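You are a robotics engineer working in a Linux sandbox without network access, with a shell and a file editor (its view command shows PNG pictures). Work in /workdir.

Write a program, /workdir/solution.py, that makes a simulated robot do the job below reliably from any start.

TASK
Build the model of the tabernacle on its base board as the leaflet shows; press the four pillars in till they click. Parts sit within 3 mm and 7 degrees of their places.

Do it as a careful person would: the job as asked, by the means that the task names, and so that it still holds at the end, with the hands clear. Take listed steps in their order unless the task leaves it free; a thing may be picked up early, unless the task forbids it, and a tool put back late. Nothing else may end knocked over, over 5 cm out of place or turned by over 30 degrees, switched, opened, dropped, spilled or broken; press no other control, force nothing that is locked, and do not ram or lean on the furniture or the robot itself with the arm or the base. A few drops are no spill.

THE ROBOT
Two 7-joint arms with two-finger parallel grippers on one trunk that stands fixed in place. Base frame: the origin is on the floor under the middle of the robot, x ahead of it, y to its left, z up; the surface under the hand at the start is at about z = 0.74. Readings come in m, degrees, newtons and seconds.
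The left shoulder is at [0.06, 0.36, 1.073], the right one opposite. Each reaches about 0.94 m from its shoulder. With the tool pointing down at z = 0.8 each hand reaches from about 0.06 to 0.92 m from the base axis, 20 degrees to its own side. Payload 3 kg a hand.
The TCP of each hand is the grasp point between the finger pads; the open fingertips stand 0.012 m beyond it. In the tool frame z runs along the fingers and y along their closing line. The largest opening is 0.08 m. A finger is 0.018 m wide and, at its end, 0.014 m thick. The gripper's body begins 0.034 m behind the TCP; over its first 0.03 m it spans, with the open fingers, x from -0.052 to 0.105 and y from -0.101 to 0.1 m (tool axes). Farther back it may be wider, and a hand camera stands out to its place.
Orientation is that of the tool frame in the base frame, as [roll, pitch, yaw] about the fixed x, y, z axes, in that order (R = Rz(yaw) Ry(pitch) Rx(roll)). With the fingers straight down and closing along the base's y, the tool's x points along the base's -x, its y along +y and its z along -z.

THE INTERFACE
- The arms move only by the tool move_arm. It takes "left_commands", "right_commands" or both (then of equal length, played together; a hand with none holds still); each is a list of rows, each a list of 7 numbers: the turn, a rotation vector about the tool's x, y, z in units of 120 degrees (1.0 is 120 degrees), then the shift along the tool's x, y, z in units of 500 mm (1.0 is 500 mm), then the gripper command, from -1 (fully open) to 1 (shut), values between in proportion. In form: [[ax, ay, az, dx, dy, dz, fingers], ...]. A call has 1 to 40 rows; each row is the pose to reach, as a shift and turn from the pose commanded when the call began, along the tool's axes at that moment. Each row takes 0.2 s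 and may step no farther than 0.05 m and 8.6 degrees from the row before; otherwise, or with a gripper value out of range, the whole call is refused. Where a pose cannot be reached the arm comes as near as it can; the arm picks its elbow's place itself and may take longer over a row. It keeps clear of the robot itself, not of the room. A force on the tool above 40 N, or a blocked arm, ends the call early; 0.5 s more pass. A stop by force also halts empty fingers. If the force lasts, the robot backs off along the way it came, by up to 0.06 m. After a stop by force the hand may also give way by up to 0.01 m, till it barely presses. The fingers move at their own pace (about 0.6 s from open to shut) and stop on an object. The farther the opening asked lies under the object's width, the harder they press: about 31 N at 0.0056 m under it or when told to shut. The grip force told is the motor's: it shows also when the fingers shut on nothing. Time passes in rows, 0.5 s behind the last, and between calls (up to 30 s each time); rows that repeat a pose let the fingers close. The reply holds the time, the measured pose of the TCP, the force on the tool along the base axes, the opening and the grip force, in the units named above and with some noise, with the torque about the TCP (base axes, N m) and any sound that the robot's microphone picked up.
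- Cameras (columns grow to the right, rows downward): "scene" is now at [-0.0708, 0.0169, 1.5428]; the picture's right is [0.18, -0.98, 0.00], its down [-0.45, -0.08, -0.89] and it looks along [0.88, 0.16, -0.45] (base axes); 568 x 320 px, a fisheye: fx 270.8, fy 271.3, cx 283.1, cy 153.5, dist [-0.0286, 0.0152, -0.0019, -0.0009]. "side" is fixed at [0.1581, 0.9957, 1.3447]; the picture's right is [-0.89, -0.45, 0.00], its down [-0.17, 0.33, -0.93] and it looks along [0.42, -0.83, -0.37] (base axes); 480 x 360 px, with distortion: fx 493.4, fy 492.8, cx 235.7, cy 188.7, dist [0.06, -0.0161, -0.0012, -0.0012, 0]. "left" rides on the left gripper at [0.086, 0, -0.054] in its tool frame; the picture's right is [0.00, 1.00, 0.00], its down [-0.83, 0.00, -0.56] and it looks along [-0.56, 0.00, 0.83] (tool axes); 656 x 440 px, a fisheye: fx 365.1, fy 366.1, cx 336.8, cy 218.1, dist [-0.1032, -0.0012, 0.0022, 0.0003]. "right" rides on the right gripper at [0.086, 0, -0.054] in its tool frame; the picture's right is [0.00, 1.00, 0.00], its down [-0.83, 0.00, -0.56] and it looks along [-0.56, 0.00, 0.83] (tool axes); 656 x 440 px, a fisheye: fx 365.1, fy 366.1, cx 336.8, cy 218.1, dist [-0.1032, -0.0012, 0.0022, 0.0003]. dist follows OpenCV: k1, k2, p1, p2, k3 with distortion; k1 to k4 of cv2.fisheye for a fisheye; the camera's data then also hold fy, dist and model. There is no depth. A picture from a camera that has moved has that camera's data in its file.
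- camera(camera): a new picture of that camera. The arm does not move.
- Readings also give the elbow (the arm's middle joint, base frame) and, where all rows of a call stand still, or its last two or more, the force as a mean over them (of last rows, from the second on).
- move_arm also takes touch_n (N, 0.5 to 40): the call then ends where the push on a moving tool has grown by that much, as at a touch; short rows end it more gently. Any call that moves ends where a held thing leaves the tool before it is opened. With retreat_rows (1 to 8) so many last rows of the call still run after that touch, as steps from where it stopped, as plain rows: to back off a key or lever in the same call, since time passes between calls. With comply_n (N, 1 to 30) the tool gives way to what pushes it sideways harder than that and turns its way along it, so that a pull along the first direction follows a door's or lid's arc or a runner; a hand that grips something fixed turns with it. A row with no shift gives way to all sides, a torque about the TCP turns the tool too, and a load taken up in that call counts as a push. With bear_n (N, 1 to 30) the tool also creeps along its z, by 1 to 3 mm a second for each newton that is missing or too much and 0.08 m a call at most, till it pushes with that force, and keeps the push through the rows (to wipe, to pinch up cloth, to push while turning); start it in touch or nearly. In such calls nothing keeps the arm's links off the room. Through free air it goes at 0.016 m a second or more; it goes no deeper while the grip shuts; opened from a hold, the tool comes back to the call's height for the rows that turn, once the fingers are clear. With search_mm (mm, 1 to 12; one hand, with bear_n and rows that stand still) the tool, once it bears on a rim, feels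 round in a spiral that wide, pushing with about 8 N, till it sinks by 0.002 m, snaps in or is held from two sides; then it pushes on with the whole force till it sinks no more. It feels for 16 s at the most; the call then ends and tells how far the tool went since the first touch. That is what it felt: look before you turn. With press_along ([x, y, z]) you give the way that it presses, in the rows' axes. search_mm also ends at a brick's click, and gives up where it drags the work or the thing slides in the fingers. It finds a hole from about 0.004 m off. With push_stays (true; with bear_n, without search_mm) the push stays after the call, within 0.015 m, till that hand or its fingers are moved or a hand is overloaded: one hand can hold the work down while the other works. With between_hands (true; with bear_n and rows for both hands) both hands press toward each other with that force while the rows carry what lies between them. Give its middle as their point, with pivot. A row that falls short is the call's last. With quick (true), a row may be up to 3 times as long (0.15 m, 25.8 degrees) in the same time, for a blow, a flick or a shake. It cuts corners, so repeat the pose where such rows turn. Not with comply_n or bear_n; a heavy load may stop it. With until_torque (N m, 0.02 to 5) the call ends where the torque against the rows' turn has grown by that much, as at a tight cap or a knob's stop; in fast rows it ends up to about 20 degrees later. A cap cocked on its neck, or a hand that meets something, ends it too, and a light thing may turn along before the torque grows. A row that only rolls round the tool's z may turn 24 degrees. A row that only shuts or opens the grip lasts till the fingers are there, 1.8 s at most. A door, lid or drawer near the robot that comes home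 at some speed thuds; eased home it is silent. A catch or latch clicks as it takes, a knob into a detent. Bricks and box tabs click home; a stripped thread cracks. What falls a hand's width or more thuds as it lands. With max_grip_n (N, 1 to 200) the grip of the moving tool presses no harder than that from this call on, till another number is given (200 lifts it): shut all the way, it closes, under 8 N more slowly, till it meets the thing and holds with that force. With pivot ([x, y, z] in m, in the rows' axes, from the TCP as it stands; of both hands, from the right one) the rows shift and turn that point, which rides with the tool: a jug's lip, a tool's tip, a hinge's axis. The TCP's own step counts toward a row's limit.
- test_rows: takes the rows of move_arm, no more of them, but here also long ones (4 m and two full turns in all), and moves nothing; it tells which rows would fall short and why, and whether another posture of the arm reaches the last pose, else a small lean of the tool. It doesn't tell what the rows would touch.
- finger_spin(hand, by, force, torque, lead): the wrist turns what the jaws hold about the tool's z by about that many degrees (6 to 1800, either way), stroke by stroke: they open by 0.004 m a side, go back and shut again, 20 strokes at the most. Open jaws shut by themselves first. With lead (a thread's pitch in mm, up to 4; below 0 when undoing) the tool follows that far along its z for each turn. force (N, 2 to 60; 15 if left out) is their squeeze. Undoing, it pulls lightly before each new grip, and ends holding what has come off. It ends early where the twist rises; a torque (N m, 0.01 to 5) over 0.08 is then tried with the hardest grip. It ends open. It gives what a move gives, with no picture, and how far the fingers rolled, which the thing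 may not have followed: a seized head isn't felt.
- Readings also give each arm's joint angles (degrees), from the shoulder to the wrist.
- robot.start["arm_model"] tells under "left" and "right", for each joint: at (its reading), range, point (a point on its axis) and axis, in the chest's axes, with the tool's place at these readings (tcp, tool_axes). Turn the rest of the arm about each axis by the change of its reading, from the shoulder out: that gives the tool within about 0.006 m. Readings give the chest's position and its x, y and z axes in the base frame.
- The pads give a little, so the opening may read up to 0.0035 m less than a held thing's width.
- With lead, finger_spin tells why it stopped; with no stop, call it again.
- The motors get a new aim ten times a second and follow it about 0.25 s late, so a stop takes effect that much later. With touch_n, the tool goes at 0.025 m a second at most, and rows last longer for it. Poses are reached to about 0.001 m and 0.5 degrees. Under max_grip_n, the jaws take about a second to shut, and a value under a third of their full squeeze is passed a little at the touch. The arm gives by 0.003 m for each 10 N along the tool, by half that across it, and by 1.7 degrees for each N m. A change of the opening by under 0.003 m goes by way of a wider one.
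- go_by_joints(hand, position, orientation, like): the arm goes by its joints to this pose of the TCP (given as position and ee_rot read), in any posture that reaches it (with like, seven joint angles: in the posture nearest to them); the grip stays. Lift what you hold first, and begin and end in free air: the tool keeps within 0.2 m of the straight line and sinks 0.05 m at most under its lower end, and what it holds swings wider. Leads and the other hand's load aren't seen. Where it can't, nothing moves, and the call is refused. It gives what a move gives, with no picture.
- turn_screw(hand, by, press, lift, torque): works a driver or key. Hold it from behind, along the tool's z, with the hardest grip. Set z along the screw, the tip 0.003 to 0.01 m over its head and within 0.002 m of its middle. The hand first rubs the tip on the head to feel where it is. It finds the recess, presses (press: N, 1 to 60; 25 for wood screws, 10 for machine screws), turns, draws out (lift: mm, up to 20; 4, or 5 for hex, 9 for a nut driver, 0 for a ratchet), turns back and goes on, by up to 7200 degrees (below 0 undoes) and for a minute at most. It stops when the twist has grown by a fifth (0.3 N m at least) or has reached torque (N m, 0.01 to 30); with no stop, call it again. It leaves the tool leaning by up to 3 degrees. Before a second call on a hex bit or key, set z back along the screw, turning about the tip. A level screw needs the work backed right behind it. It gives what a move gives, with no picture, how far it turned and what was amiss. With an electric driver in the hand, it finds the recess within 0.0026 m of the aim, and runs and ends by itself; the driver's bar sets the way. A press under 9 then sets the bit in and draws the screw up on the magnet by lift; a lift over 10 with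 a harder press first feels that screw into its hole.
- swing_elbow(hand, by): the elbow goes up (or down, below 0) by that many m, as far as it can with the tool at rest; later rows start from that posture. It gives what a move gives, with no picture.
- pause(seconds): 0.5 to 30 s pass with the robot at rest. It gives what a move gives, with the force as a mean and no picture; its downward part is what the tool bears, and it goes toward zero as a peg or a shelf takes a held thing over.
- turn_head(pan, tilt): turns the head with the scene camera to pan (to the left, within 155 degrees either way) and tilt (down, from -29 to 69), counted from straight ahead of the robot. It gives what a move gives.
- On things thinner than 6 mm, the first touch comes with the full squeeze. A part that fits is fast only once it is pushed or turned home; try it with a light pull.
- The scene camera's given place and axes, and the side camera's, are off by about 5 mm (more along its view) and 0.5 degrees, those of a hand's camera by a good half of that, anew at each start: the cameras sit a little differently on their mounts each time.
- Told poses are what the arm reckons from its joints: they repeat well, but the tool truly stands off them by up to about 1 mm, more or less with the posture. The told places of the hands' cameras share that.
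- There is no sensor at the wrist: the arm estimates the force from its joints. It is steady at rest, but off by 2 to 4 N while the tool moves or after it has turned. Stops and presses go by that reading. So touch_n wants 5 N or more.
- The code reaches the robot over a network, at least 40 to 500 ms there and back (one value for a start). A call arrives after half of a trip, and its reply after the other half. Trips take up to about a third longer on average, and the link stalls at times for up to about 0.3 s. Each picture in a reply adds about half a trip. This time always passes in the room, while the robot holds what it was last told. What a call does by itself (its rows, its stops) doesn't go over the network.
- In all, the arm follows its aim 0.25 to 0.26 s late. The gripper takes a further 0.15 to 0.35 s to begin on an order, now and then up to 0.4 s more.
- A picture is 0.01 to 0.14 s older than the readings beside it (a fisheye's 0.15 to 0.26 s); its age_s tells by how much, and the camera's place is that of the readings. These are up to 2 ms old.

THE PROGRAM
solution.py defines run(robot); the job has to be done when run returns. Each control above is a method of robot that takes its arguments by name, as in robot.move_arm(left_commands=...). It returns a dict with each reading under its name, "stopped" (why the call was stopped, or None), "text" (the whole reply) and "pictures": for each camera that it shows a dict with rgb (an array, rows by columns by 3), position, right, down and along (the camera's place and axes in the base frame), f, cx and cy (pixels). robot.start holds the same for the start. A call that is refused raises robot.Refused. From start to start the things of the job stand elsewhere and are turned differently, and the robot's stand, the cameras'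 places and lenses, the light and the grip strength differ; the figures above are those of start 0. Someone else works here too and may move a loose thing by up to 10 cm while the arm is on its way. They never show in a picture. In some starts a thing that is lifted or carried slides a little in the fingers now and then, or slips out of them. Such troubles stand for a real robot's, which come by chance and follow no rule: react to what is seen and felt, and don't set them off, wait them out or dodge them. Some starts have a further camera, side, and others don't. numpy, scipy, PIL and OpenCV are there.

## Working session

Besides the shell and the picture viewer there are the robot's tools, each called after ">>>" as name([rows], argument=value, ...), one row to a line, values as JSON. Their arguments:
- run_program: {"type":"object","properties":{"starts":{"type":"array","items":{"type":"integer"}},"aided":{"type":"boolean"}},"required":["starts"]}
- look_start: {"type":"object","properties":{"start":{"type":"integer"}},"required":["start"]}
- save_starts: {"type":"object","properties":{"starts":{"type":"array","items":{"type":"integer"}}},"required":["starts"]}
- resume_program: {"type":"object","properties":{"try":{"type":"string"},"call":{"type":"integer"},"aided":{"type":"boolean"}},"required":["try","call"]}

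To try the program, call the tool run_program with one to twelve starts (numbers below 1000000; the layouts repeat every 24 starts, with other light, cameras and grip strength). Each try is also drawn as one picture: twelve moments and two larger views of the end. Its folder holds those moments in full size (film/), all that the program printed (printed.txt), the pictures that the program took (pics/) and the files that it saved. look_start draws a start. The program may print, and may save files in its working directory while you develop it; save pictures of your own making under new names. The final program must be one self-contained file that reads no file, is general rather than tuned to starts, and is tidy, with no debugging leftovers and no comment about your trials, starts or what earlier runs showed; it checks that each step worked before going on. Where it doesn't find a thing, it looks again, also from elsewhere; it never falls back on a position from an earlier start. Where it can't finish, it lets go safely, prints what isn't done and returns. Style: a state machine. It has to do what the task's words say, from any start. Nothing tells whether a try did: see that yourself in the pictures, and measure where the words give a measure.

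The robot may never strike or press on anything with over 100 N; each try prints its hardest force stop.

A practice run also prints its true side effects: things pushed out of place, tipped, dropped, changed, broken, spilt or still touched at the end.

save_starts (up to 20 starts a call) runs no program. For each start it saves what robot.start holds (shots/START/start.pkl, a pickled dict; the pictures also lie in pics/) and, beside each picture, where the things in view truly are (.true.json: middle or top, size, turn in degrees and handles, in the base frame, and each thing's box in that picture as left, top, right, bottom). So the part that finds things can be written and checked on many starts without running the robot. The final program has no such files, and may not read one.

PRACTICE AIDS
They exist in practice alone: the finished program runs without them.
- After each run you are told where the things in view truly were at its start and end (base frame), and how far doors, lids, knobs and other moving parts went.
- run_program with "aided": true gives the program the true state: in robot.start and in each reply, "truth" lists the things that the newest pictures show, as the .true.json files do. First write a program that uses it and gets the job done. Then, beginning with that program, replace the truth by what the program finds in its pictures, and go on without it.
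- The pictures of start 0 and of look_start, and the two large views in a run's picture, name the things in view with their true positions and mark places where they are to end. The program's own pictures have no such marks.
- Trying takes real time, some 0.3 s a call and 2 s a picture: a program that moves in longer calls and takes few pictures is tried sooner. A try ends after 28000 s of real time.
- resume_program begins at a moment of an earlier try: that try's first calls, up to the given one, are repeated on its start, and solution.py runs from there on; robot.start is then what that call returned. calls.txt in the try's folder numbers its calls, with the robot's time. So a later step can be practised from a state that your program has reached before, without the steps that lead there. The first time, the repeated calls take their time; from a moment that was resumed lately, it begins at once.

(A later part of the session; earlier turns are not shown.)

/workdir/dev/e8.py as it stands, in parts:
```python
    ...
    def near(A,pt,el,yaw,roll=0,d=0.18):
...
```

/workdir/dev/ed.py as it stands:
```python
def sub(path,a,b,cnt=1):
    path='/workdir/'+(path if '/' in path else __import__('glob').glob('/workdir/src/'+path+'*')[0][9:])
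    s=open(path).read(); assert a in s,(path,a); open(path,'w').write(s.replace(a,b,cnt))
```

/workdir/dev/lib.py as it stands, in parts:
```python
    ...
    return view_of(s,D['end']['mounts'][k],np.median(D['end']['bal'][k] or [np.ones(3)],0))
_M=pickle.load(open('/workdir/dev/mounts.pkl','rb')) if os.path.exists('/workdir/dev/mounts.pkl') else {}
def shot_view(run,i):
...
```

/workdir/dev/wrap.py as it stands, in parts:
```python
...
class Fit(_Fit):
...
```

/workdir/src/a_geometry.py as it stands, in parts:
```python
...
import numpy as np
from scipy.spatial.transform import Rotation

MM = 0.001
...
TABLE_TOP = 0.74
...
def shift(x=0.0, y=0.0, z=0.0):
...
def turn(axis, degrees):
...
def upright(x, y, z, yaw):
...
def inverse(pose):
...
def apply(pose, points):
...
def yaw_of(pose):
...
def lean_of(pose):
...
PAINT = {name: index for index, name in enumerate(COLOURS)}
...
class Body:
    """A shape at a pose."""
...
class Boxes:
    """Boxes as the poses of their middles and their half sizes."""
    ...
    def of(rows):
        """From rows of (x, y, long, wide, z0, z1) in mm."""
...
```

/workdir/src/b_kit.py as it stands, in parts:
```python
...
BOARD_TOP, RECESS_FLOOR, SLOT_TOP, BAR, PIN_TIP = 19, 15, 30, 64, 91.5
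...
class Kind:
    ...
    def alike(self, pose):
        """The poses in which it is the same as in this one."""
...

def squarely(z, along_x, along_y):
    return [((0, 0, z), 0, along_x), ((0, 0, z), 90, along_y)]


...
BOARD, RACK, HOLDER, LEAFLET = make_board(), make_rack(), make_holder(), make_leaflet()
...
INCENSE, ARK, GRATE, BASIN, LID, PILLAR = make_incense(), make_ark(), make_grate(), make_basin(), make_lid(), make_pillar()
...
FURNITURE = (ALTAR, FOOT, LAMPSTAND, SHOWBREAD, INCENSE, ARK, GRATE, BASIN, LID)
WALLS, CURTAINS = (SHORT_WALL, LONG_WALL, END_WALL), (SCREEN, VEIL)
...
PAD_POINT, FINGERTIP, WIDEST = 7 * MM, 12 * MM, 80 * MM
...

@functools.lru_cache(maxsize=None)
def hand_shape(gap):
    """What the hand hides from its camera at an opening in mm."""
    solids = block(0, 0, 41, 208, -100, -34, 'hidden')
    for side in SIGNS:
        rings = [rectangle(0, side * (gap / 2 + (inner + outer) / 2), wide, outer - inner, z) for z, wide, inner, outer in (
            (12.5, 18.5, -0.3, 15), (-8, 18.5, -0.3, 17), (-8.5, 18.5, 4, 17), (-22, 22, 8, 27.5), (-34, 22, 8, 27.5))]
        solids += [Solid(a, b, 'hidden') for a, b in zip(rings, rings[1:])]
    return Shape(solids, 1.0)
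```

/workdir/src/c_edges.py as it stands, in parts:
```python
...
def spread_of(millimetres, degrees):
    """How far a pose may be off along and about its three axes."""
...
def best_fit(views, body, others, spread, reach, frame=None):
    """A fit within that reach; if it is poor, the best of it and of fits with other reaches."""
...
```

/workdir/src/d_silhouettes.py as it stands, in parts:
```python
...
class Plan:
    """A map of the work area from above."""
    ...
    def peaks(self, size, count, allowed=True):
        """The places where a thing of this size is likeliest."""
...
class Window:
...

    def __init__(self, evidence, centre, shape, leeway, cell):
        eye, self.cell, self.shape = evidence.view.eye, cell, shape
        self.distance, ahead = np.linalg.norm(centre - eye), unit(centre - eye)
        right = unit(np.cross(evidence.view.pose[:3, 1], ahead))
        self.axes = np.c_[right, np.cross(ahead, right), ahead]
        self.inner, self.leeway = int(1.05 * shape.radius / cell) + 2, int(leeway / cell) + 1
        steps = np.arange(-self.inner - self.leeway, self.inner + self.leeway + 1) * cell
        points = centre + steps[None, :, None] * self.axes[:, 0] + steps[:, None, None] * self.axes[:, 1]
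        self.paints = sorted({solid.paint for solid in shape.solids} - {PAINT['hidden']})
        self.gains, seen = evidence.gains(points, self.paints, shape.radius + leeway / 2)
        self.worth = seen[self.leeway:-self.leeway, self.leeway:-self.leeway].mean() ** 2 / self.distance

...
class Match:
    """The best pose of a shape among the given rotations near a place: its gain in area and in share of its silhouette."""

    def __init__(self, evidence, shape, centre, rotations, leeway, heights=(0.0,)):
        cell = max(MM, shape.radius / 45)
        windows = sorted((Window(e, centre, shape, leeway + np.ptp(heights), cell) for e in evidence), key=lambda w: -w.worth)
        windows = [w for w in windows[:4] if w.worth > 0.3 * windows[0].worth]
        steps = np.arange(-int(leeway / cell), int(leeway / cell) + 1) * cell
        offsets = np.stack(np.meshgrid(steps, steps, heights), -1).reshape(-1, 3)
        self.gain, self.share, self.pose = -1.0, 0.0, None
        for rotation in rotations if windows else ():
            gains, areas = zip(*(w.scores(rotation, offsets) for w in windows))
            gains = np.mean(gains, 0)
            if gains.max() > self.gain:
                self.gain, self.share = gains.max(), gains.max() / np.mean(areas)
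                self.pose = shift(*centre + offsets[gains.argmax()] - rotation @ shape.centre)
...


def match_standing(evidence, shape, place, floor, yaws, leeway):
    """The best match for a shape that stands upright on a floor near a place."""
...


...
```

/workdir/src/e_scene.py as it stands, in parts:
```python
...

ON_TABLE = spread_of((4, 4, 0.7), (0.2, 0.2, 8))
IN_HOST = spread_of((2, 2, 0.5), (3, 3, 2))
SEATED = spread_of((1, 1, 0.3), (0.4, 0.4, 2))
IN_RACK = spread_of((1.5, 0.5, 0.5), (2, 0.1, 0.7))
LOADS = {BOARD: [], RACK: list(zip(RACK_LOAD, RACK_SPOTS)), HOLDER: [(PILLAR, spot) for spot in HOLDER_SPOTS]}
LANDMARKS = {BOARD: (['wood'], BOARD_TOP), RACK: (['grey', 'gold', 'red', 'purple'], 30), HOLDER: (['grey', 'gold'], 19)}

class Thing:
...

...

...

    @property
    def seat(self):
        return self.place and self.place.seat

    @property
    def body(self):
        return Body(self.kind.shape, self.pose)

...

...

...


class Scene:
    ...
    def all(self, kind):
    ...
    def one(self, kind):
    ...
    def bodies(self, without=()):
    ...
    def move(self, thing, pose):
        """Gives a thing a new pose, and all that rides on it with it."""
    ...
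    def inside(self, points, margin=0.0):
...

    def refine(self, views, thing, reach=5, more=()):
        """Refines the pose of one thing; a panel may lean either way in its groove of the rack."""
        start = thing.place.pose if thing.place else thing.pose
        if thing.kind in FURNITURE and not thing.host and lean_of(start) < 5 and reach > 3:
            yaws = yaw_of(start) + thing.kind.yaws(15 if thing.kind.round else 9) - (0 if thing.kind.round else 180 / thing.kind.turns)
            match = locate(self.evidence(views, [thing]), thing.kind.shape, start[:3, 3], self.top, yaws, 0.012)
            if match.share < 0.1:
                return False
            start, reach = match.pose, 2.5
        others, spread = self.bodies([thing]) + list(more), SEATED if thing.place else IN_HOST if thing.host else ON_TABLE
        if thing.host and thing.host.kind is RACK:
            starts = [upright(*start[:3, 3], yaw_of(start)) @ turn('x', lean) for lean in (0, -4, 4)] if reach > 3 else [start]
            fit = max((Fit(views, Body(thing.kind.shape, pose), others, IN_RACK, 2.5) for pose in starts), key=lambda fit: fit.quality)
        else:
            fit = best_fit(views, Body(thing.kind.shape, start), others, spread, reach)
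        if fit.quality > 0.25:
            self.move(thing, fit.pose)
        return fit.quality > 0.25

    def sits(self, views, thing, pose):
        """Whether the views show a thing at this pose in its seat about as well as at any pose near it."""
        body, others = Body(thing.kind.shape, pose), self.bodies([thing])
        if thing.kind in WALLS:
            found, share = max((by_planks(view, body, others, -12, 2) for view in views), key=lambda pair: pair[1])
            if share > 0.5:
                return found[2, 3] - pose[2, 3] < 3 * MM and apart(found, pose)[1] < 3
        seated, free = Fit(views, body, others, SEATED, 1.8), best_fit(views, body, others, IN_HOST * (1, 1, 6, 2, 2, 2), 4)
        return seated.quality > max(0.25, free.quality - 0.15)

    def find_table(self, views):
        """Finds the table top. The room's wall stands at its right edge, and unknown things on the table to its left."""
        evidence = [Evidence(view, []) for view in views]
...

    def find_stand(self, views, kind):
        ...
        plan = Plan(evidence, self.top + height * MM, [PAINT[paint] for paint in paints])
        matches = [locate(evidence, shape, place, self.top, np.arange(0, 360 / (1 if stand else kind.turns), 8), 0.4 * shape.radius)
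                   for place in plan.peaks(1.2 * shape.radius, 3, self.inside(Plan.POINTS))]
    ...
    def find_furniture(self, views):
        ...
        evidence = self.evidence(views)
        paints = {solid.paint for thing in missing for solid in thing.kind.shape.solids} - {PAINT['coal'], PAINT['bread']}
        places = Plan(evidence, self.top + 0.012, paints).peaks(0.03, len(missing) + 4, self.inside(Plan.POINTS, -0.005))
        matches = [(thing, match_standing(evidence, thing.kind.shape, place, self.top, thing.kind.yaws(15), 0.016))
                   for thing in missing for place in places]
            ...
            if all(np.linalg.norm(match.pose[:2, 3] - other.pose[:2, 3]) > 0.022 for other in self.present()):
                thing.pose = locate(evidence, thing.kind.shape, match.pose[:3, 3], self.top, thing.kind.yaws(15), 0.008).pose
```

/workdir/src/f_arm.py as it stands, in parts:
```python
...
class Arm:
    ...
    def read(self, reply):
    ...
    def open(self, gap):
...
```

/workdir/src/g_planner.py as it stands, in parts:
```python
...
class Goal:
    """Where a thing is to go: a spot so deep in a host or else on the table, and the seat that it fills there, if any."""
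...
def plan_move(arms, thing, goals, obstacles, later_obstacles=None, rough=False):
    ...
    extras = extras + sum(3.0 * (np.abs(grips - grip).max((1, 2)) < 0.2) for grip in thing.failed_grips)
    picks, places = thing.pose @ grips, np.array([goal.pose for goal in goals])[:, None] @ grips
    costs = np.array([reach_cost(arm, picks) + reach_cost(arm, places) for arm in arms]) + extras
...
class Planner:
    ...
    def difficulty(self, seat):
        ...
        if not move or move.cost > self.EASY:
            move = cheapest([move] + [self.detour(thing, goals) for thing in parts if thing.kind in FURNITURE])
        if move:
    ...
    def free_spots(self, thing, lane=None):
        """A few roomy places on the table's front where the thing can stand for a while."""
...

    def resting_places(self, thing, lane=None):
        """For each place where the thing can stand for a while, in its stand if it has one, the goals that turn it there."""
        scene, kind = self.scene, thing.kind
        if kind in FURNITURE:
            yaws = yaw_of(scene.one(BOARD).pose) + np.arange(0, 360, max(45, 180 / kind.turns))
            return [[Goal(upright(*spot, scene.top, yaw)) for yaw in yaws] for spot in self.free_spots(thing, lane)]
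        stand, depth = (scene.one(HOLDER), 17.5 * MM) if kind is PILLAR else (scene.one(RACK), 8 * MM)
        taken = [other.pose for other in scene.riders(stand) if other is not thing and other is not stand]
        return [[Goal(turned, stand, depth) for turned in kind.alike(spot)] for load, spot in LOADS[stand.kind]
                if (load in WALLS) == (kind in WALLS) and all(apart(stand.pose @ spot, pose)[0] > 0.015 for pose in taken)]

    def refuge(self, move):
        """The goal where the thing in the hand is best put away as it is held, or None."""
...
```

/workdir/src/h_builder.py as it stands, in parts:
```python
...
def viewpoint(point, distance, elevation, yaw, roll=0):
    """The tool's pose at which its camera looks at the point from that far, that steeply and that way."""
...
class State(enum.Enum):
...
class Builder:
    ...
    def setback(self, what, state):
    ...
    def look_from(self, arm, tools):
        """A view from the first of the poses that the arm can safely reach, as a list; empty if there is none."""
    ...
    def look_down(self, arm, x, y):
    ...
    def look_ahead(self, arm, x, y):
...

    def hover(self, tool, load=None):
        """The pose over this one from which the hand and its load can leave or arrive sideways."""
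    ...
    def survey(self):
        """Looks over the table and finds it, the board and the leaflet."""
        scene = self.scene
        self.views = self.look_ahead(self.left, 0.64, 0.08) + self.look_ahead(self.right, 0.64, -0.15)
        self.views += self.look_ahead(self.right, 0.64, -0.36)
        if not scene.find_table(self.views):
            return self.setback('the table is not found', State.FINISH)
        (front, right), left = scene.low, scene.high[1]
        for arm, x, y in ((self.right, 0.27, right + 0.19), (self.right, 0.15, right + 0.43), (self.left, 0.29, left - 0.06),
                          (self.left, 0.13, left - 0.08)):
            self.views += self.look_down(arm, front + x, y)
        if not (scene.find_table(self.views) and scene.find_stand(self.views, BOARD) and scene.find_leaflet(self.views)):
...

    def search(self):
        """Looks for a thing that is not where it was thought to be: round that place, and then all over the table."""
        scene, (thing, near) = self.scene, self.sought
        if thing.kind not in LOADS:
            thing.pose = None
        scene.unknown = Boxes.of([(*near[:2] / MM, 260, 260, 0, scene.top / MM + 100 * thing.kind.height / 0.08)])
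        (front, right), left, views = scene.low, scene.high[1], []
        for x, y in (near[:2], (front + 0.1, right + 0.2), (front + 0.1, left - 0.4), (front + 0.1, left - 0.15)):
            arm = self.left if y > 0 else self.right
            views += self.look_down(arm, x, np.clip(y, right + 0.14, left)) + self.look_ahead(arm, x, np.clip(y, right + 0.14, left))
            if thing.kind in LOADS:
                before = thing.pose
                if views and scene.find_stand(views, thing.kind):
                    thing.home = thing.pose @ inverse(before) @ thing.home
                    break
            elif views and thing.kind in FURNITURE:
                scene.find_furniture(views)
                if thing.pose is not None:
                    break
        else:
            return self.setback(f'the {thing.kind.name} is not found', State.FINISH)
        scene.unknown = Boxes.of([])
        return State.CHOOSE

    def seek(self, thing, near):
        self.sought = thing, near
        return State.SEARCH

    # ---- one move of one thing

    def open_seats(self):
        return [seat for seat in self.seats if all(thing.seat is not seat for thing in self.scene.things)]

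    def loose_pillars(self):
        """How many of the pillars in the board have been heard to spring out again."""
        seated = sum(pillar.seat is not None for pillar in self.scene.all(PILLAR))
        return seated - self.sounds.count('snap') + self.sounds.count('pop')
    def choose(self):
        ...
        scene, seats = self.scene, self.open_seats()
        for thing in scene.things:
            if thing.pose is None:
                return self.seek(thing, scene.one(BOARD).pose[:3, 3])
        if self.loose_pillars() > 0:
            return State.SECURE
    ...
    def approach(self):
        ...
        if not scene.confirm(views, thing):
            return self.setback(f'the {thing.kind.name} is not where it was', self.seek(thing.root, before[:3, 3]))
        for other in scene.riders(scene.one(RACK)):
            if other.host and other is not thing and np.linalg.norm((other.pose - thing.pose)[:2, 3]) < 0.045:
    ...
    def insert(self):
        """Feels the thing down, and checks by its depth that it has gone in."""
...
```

```bash
cd /workdir; cat > /tmp/e4.py <<'EOF'
import sys; sys.path.insert(0,'/workdir/dev')
from ed import sub
sub('a', "from scipy.spatial.transform", "from scipy.spatial import ConvexHull\nfrom scipy.spatial.transform")
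sub('b', '''def squarely(''', '''@functools.lru_cache(maxsize=None)
def rests_of(kind):
    """The poses in which a kind can stand or lie on the floor z = 0, but for a turn about z."""
    shape, rests = kind.shape, []
    corners = shape.corners - np.average(shape.centres, 0, [ConvexHull(solid.corners).volume for solid in shape.solids])
    for normal in sorted(ConvexHull(corners).equations[:, :3], key=lambda normal: normal[2]):
        azimuth = 0 if kind.round else np.degrees(np.arctan2(normal[1], normal[0]))
        pose = turn('y', np.degrees(np.arccos(np.clip(-normal[2], -1, 1)))) @ turn('z', -azimuth)
        level, *rocked = (-apply(turn(axis, angle) @ pose, corners)[:, 2].min()
                          for axis, angle in (('x', 0), ('x', -4), ('x', 4), ('y', -4), ('y', 4)))
        if min(rocked) > level - 0.05 * MM and all(same[2, :3] @ rest[2, :3] < 0.98 for rest in rests for same in kind.alike(pose)):
            rests.append(shift(z=-apply(pose, shape.corners)[:, 2].min()) @ pose)
    return rests


def squarely(''')
s=open('/workdir/src/d_silhouettes.py').read()
a=s.index('def match_standing')
s=s[:a]+'''def match_resting(evidence, shape, place, rest, yaws, leeway):
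    """The best match near a place for a shape that rests as in that pose, but for a turn about z."""
    centre = np.r_[place[:2], apply(rest, shape.centre)[2]]
    return Match(evidence, shape, centre, [(turn('z', yaw) @ rest)[:3, :3] for yaw in yaws], leeway)


def locate(evidence, shape, place, rest, yaws, leeway):
    """As match_resting, and then once more with finer turns round the best."""
    coarse = match_resting(evidence, shape, place, rest, yaws, leeway)
    if coarse.pose is None or len(yaws) == 1:
        return coarse
    finer = yaw_of(coarse.pose @ inverse(rest)) + np.linspace(-0.8, 0.8, 9) * (yaws[1] - yaws[0])
    return match_resting(evidence, shape, apply(coarse.pose, shape.centre), rest, finer, leeway / 2)
'''
s=s.replace("rotations, leeway, heights=(0.0,)):","rotations, leeway):").replace("leeway + np.ptp(heights), cell)","leeway, cell)").replace("np.meshgrid(steps, steps, heights)","np.meshgrid(steps, steps, 0.0)")
open('/workdir/src/d_silhouettes.py','w').write(s)
sub('e', "locate(evidence, shape, place, self.top, np.arange", "locate(evidence, shape, place, ON_TOP, np.arange")
sub('e', "match_standing(evidence, thing.kind.shape, place, self.top,", "match_resting(evidence, thing.kind.shape, place, ON_TOP,")
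sub('e', "match.pose[:3, 3], self.top, thing.kind.yaws(15), 0.008)", "match.pose[:3, 3], ON_TOP, thing.kind.yaws(15), 0.008)")
sub('e', "ON_TABLE = ", "ON_TOP = shift(z=TABLE_TOP)\nON_TABLE = ")
sub('e', "IN_HOST = ", "FALLEN = spread_of((3, 3, 1.5), (5, 5, 8))\nIN_HOST = ")
s=open('/workdir/src/e_scene.py').read()
a=s.index('    def refine('); b=s.index('    def find_table')
s=s[:a]+'''    def refine(self, views, thing, reach=5, more=()):
        """Refines the pose of one thing; a panel may lean either way in its groove of the rack."""
        kind, start, others = thing.kind, thing.place.pose if thing.place else thing.pose, self.bodies([thing]) + list(more)
        if thing.host and thing.host.kind is RACK:
            starts = [upright(*start[:3, 3], yaw_of(start)) @ turn('x', lean) for lean in (0, -4, 4)] if reach > 3 else [start]
            fit = max((Fit(views, Body(kind.shape, pose), others, IN_RACK, 2.5) for pose in starts), key=lambda fit: fit.quality)
        elif thing.host:
            fit = best_fit(views, Body(kind.shape, start), others, SEATED if thing.place else IN_HOST, reach)
        elif thing.fallen:
            fit = best_fit(views, thing.body, others, FALLEN, reach, shift(*thing.body.centre))
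        else:
            if kind in FURNITURE and reach > 3:
                yaws = yaw_of(start) + kind.yaws(15 if kind.round else 9) - (0 if kind.round else 180 / kind.turns)
                match = locate(self.evidence(views, [thing]), kind.shape, start[:3, 3], ON_TOP, yaws, 0.012)
                if match.share < 0.1:
                    return False
                start, reach = match.pose, 2.5
            fit = best_fit(views, Body(kind.shape, start), others, ON_TABLE, reach)
        if fit.quality > 0.25:
            self.move(thing, fit.pose)
        return fit.quality > 0.25

    def sits(self, views, thing, pose):
        """Whether the views show a thing at this pose in its seat about as well as at any pose near it, or hide it there."""
        body, others = Body(thing.kind.shape, pose), self.bodies([thing])
        seated = Fit(views, body, others, SEATED, 1.8)
        if seated.quality > 0.6 or sum(outline.worth.sum() for outline in seated.outlines) < 15:
            return True
        return seated.quality > max(0.25, best_fit(views, body, others, IN_HOST * (1, 1, 6, 2, 2, 2), 4).quality - 0.15)

'''+s[b:]
s+='''
    def strays(self, evidence, kind):
        """The places of unexplained patches with the colours of a kind, on the table and at the height of the board."""
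        paints, size = {solid.paint for solid in kind.shape.solids} & BRIGHT, max(0.03, kind.shape.radius)
        plans = [Plan(evidence, self.top + height, paints) for height in (0.008, 0.027)]
        plans[0].gain = np.where(self.over_board(Plan.POINTS), plans[1].gain, plans[0].gain)
        return plans[0].peaks(size, 3, self.inside(Plan.POINTS, -0.005))

    def over_board(self, points, margin=0.0):
        board = self.one(BOARD).pose
        return np.all(np.abs((points[..., :2] - board[:2, 3]) @ board[:2, :2]) < BOARD.shape.high[:2] + margin, -1)

    def recognise(self, views, thing, near, goals):
        """Finds how a part stands or lies near a place: on the table, on the board, or at one of the goals."""
        evidence, others, kind, shape = self.evidence(views), self.bodies(), thing.kind, thing.kind.shape
        guesses = [(Match(evidence, shape, apply(goal.pose, shape.centre), [goal.pose[:3, :3]], 2 * MM), goal.host)
                   for goal in goals if np.linalg.norm(goal.pose[:2, 3] - near[:2]) < 0.1]
        for place in [place for place in self.strays(evidence, kind) if np.linalg.norm((place - near)[:2]) < 0.09][:2]:
            floors = [0] * bool(not self.over_board(place, -0.012)) + [BOARD_TOP * MM] * bool(self.over_board(place, 0.012))
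            for floor, rest in itertools.product(floors, rests_of(kind)):
                yaws = kind.yaws(15) if lean_of(rest) < 5 else np.arange(0, 360, 15)
                guesses.append((locate(evidence, shape, place, shift(z=self.top + floor) @ rest, yaws, 0.012 + 0.3 * shape.radius), None))
        guesses = sorted((guess for guess in guesses if guess[0].share > 0.12), key=lambda guess: -guess[0].gain)
        best = 0.35
        for match, host in guesses[:8]:
            body = Body(shape, match.pose)
            fit = best_fit(views, body, others, FALLEN, 3, shift(*body.centre))
            score = fit.quality * (match.gain / guesses[0][0].gain) ** 0.5 + 0.08 * (lean_of(match.pose) < 5)
            if score > best:
                best, thing.pose, thing.host = score, fit.pose, host
        if thing.pose is not None and not thing.host and lean_of(thing.pose) < 8 and abs(thing.pose[2, 3] - self.top) < 3 * MM:
            thing.pose = upright(*thing.pose[:2, 3], self.top, yaw_of(thing.pose))
'''
s=s.replace('''        paints = {solid.paint for thing in missing for solid in thing.kind.shape.solids} - {PAINT['coal'], PAINT['bread']}
''','''        paints = {solid.paint for thing in missing for solid in thing.kind.shape.solids} & BRIGHT
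''').replace("LANDMARKS = ","BRIGHT = {PAINT[paint] for paint in ('gold', 'bronze', 'flame', 'water', 'red', 'purple')}\nLANDMARKS = ")
s=s.replace('''    @property
    def body(self):''','''    @property
    def fallen(self):
        """Whether it is neither in a host nor upright on the table."""
        return not self.host and (lean_of(self.pose) > 5 or abs(self.pose[2, 3] - TABLE_TOP) > 4 * MM)

    @property
    def body(self):''')
open('/workdir/src/e_scene.py','w').write(s)

s=open('/workdir/src/h_builder.py').read()
a=s.index('    def search('); b=s.index('    def seek(')
s=s[:a]+'''    def search(self):
        """Looks for a thing that is not where it was thought to be: round that place, and then all over the table."""
        scene, (thing, near) = self.scene, self.sought
        if thing.kind not in LOADS:
            thing.pose = thing.host = thing.place = None
        scene.unknown = Boxes.of([(*near[:2] / MM, 260, 260, 0, (scene.top + thing.kind.height) / MM + BOARD_TOP)])
        (front, right), left, views, tried = scene.low, scene.high[1], [], []
        for x, y in (near[:2], (front + 0.1, right + 0.2), (front + 0.1, left - 0.4), (front + 0.1, left - 0.15),
                     (front + 0.3, right + 0.14), (front + 0.25, left - 0.4), (front + 0.3, left - 0.1)):
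            arm, y = self.left if y > 0 else self.right, np.clip(y, right + 0.14, left)
            views += self.look_down(arm, x, y) + self.look_ahead(arm, x, y)
            if views and (self.find_stand(thing, views) if thing.kind in LOADS else self.find_part(thing, views, near, tried)):
                scene.unknown = Boxes.of([])
                return State.CHOOSE
        return self.setback(f'the {thing.kind.name} is not found', State.FINISH)

    def find_stand(self, stand, views):
        """Finds a stand anew. Where someone else has put it is its home from then on."""
        before = stand.pose
        found = self.scene.find_stand(views, stand.kind)
        stand.home = stand.pose @ inverse(before) @ stand.home
        return found

    def find_part(self, thing, views, near, tried):
        """Looks closely at the places not yet tried where the views show its colours, and where it was last."""
        scene = self.scene
        goals = [goals[0] for goals in self.planner.stand_places(thing)]
        goals += [Goal(seat.spot, scene.one(seat.host)) for seat in self.open_seats() if seat.kind is thing.kind
                  and (seat.host is BOARD or scene.one(seat.host).seat)]
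        for place in scene.strays(scene.evidence(views), thing.kind) + [near]:
            if thing.pose is None and all(np.linalg.norm((place - other)[:2]) > 0.04 for other in tried):
                tried.append(place)
                scene.recognise(self.look_round(np.r_[place[:2], scene.top + 0.02]) or views, thing, place, goals)
        return thing.pose is not None

'''+s[b:]
open('/workdir/src/h_builder.py','w').write(s)
sub('h', '''    def hover(self''', '''    def look_round(self, point):
        """Close views of a point from up to three sides."""
        views = []
        for side in (0, 90, -90, 180):
            if len(views) < 3:
                views += self.look_from(self.left if point[1] > 0 else self.right, [
                    viewpoint(point, distance, elevation, side + more)
                    for distance in (0.15, 0.19, 0.24) for elevation in (55, 75) for more in (0, -30, 30)])
        return views

    def hover(self''')
sub('h', '''            return self.setback(f'the {thing.kind.name} is not where it was', self.seek(thing.root, before[:3, 3]))
''', '''            lost = thing if thing.host and scene.refine(views, thing.root) else thing.root
            return self.setback(f'the {lost.kind.name} is not where it was', self.seek(lost, before[:3, 3]))
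''')
sub('g', '''    def resting_places(self, thing, lane=None):
        """For each place where the thing can stand for a while, in its stand if it has one, the goals that turn it there."""
        scene, kind = self.scene, thing.kind
        if kind in FURNITURE:
            yaws = yaw_of(scene.one(BOARD).pose) + np.arange(0, 360, max(45, 180 / kind.turns))
            return [[Goal(upright(*spot, scene.top, yaw)) for yaw in yaws] for spot in self.free_spots(thing, lane)]
        stand, depth''', '''    def resting_places(self, thing, lane=None):
        """For each place where the thing can stand for a while, in its stand if it has one, the goals that turn it there."""
        if thing.kind not in FURNITURE:
            return self.stand_places(thing)
        yaws = yaw_of(self.scene.one(BOARD).pose) + np.arange(0, 360, max(45, 180 / thing.kind.turns))
        return [[Goal(upright(*spot, self.scene.top, yaw)) for yaw in yaws] for spot in self.free_spots(thing, lane)]

    def stand_places(self, thing):
        scene, kind = self.scene, thing.kind
        if kind in FURNITURE:
            return []
        stand, depth''')
sub('g', "for thing in parts if thing.kind in FURNITURE])", "for thing in parts if thing.kind in FURNITURE or thing.fallen])")
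sub('g', '''    picks, places = thing.pose @ grips,''', '''    if thing.fallen:
        picks = thing.pose @ grips
        lowest = picks[:, 2] @ (0, 0, FINGERTIP, 1) - 9 * MM * np.abs(picks[:, 2, 0]) - (widths / 2 + 0.018) * np.abs(picks[:, 2, 1])
        picks[:, 2, 3] += (apply(thing.pose, thing.kind.shape.corners)[:, 2].min() + 1.8 * MM - lowest).clip(0, 5.5 * MM)
        grips = inverse(thing.pose) @ picks
    picks, places = thing.pose @ grips,''')
sub('h', '''        for thing in scene.things:
            if thing.place and not scene.sits(views, thing, thing.place.pose):
                print(f'the {thing.kind.name} is not seen in its seat')
''', '''        for thing in scene.things:
            if thing.place and not scene.sits(views, thing, thing.place.pose):
                return self.setback(f'the {thing.kind.name} is not seen in its seat', self.seek(thing, thing.pose[:3, 3]))
''')
sub('h', '''        if not scene.find_table(self.views):
            return self.setback('the table is not found', State.FINISH)
''', '''        if not scene.find_table(self.views):
            return self.setback('the table is not found', State.SURVEY)
''')
sub('h', '''        scene = self.scene
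        self.views = self.look_ahead(self.left, 0.64, 0.08) + self.look_ahead(self.right, 0.64, -0.15)
        self.views += self.look_ahead(self.right, 0.64, -0.36)
''', '''        scene, self.views = self.scene, []
        more = 0.025 * (0, 1, -1)[self.setbacks % 3]
        for arm, y in ((self.left, 0.08), (self.right, -0.15), (self.right, -0.36)):
            self.views += self.look_ahead(arm, 0.64 + more, y + more)
''')
sub('h', "self.look_down(arm, front + x, y)", "self.look_down(arm, front + x + more, y + more)")
sub('h', "Looks over the table and finds it, the board and the leaflet.", "Looks over the table, each time from a little elsewhere, and finds it, the board and the leaflet.")
EOF
python3 /tmp/e4.py; export OMP_NUM_THREADS=1 OPENBLAS_NUM_THREADS=1; cat > /tmp/g.py <<'EOF'
import sys; sys.path.insert(0,'dev')
from dry import *
for k in (PILLAR,)+FURNITURE+WALLS+CURTAINS:
    t=time.time(); R=rests_of(k); print(k.name,[(r[2,:3].round(2).tolist(),round(lean_of(r))) for r in R],'%.1fs'%(time.time()-t))
EOF
python3 /tmp/g.py
```

```text
pillar [([0.0, 0.0, 1.0], 0), ([-1.0, 0.0, 0.02], 89)] 0.1s
bronze altar [([0.0, 0.0, 1.0], 0), ([1.0, -0.0, 0.0], 90), ([0.0, -0.0, -1.0], 180)] 0.0s
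laver foot [([0.0, 0.0, 1.0], 0), ([-1.0, 0.0, 0.0], 90), ([-0.0, 0.0, -1.0], 180)] 0.0s
lampstand [([0.0, 0.0, 1.0], 0), ([0.98, 0.0, 0.21], 78), ([-0.9, 0.42, 0.12], 83), ([-0.9, -0.42, 0.12], 83), ([-0.0, -1.0, 0.0], 90), ([0.0, 0.0, -1.0], 180)] 0.0s
showbread table [([0.0, 0.0, 1.0], 0), ([-0.0, 1.0, 0.06], 86), ([1.0, 0.0, 0.06], 86), ([0.77, 0.32, -0.56], 124), ([0.77, -0.32, -0.56], 124), ([0.0, -0.0, -1.0], 180)] 0.0s
incense altar [([0.0, 0.0, 1.0], 0), ([-0.0, 1.0, 0.04], 88), ([-0.0, 0.0, -1.0], 180)] 0.0s
ark [([0.0, 0.0, 1.0], 0), ([0.95, 0.01, 0.31], 72), ([0.99, 0.0, -0.15], 98), ([-0.0, -0.79, -0.61], 127), ([-0.0, 0.0, -1.0], 180)] 0.0s
fire grate [([0.0, 0.0, 1.0], 0), ([0.92, 0.0, -0.39], 113), ([0.75, 0.31, -0.59], 126), ([0.75, -0.31, -0.59], 126), ([0.61, -0.47, -0.64], 130), ([0.47, -0.61, -0.64], 130), ([-0.0, 0.0, -1.0], 180)] 0.0s
laver basin [([0.0, 0.0, 1.0], 0), ([-1.0, 0.0, 0.0], 90), ([-0.0, 0.0, -1.0], 180)] 0.1s
ark lid [([0.0, 0.0, 1.0], 0), ([-0.0, 0.87, 0.49], 60), ([-0.88, 0.0, 0.48], 61), ([-0.0, 1.0, 0.0], 90), ([1.0, 0.0, 0.0], 90), ([-0.0, 0.98, -0.22], 103), ([-0.24, -0.89, -0.38], 112), ([-0.24, 0.89, -0.38], 112), ([0.44, -0.76, -0.47], 118), ([0.44, 0.76, -0.47], 118), ([0.09, 0.24, -0.97], 165), ([0.0, 0.0, -1.0], 180)] 0.0s
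short wall [([0.0, 0.0, 1.0], 0), ([-1.0, 0.0, 0.0], 90), ([-0.0, 1.0, 0.0], 90), ([0.0, 0.0, -1.0], 180)] 0.0s
long wall [([0.0, 0.0, 1.0], 0), ([-1.0, 0.0, 0.0], 90), ([-0.0, 1.0, 0.0], 90), ([0.0, 0.0, -1.0], 180)] 0.0s
end wall [([0.0, 0.0, 1.0], 0), ([-1.0, 0.0, 0.0], 90), ([-0.0, 1.0, 0.0], 90), ([0.0, 0.0, -1.0], 180)] 0.0s
red screen [([0.0, 0.0, 1.0], 0), ([-0.95, 0.0, 0.31], 72), ([-0.0, 1.0, 0.09], 85), ([-0.0, 0.01, -1.0], 180)] 0.0s
purple veil [([0.0, 0.0, 1.0], 0), ([-0.95, 0.0, 0.31], 72), ([-0.0, 1.0, 0.09], 85), ([-0.0, 0.01, -1.0], 180)] 0.0s
```

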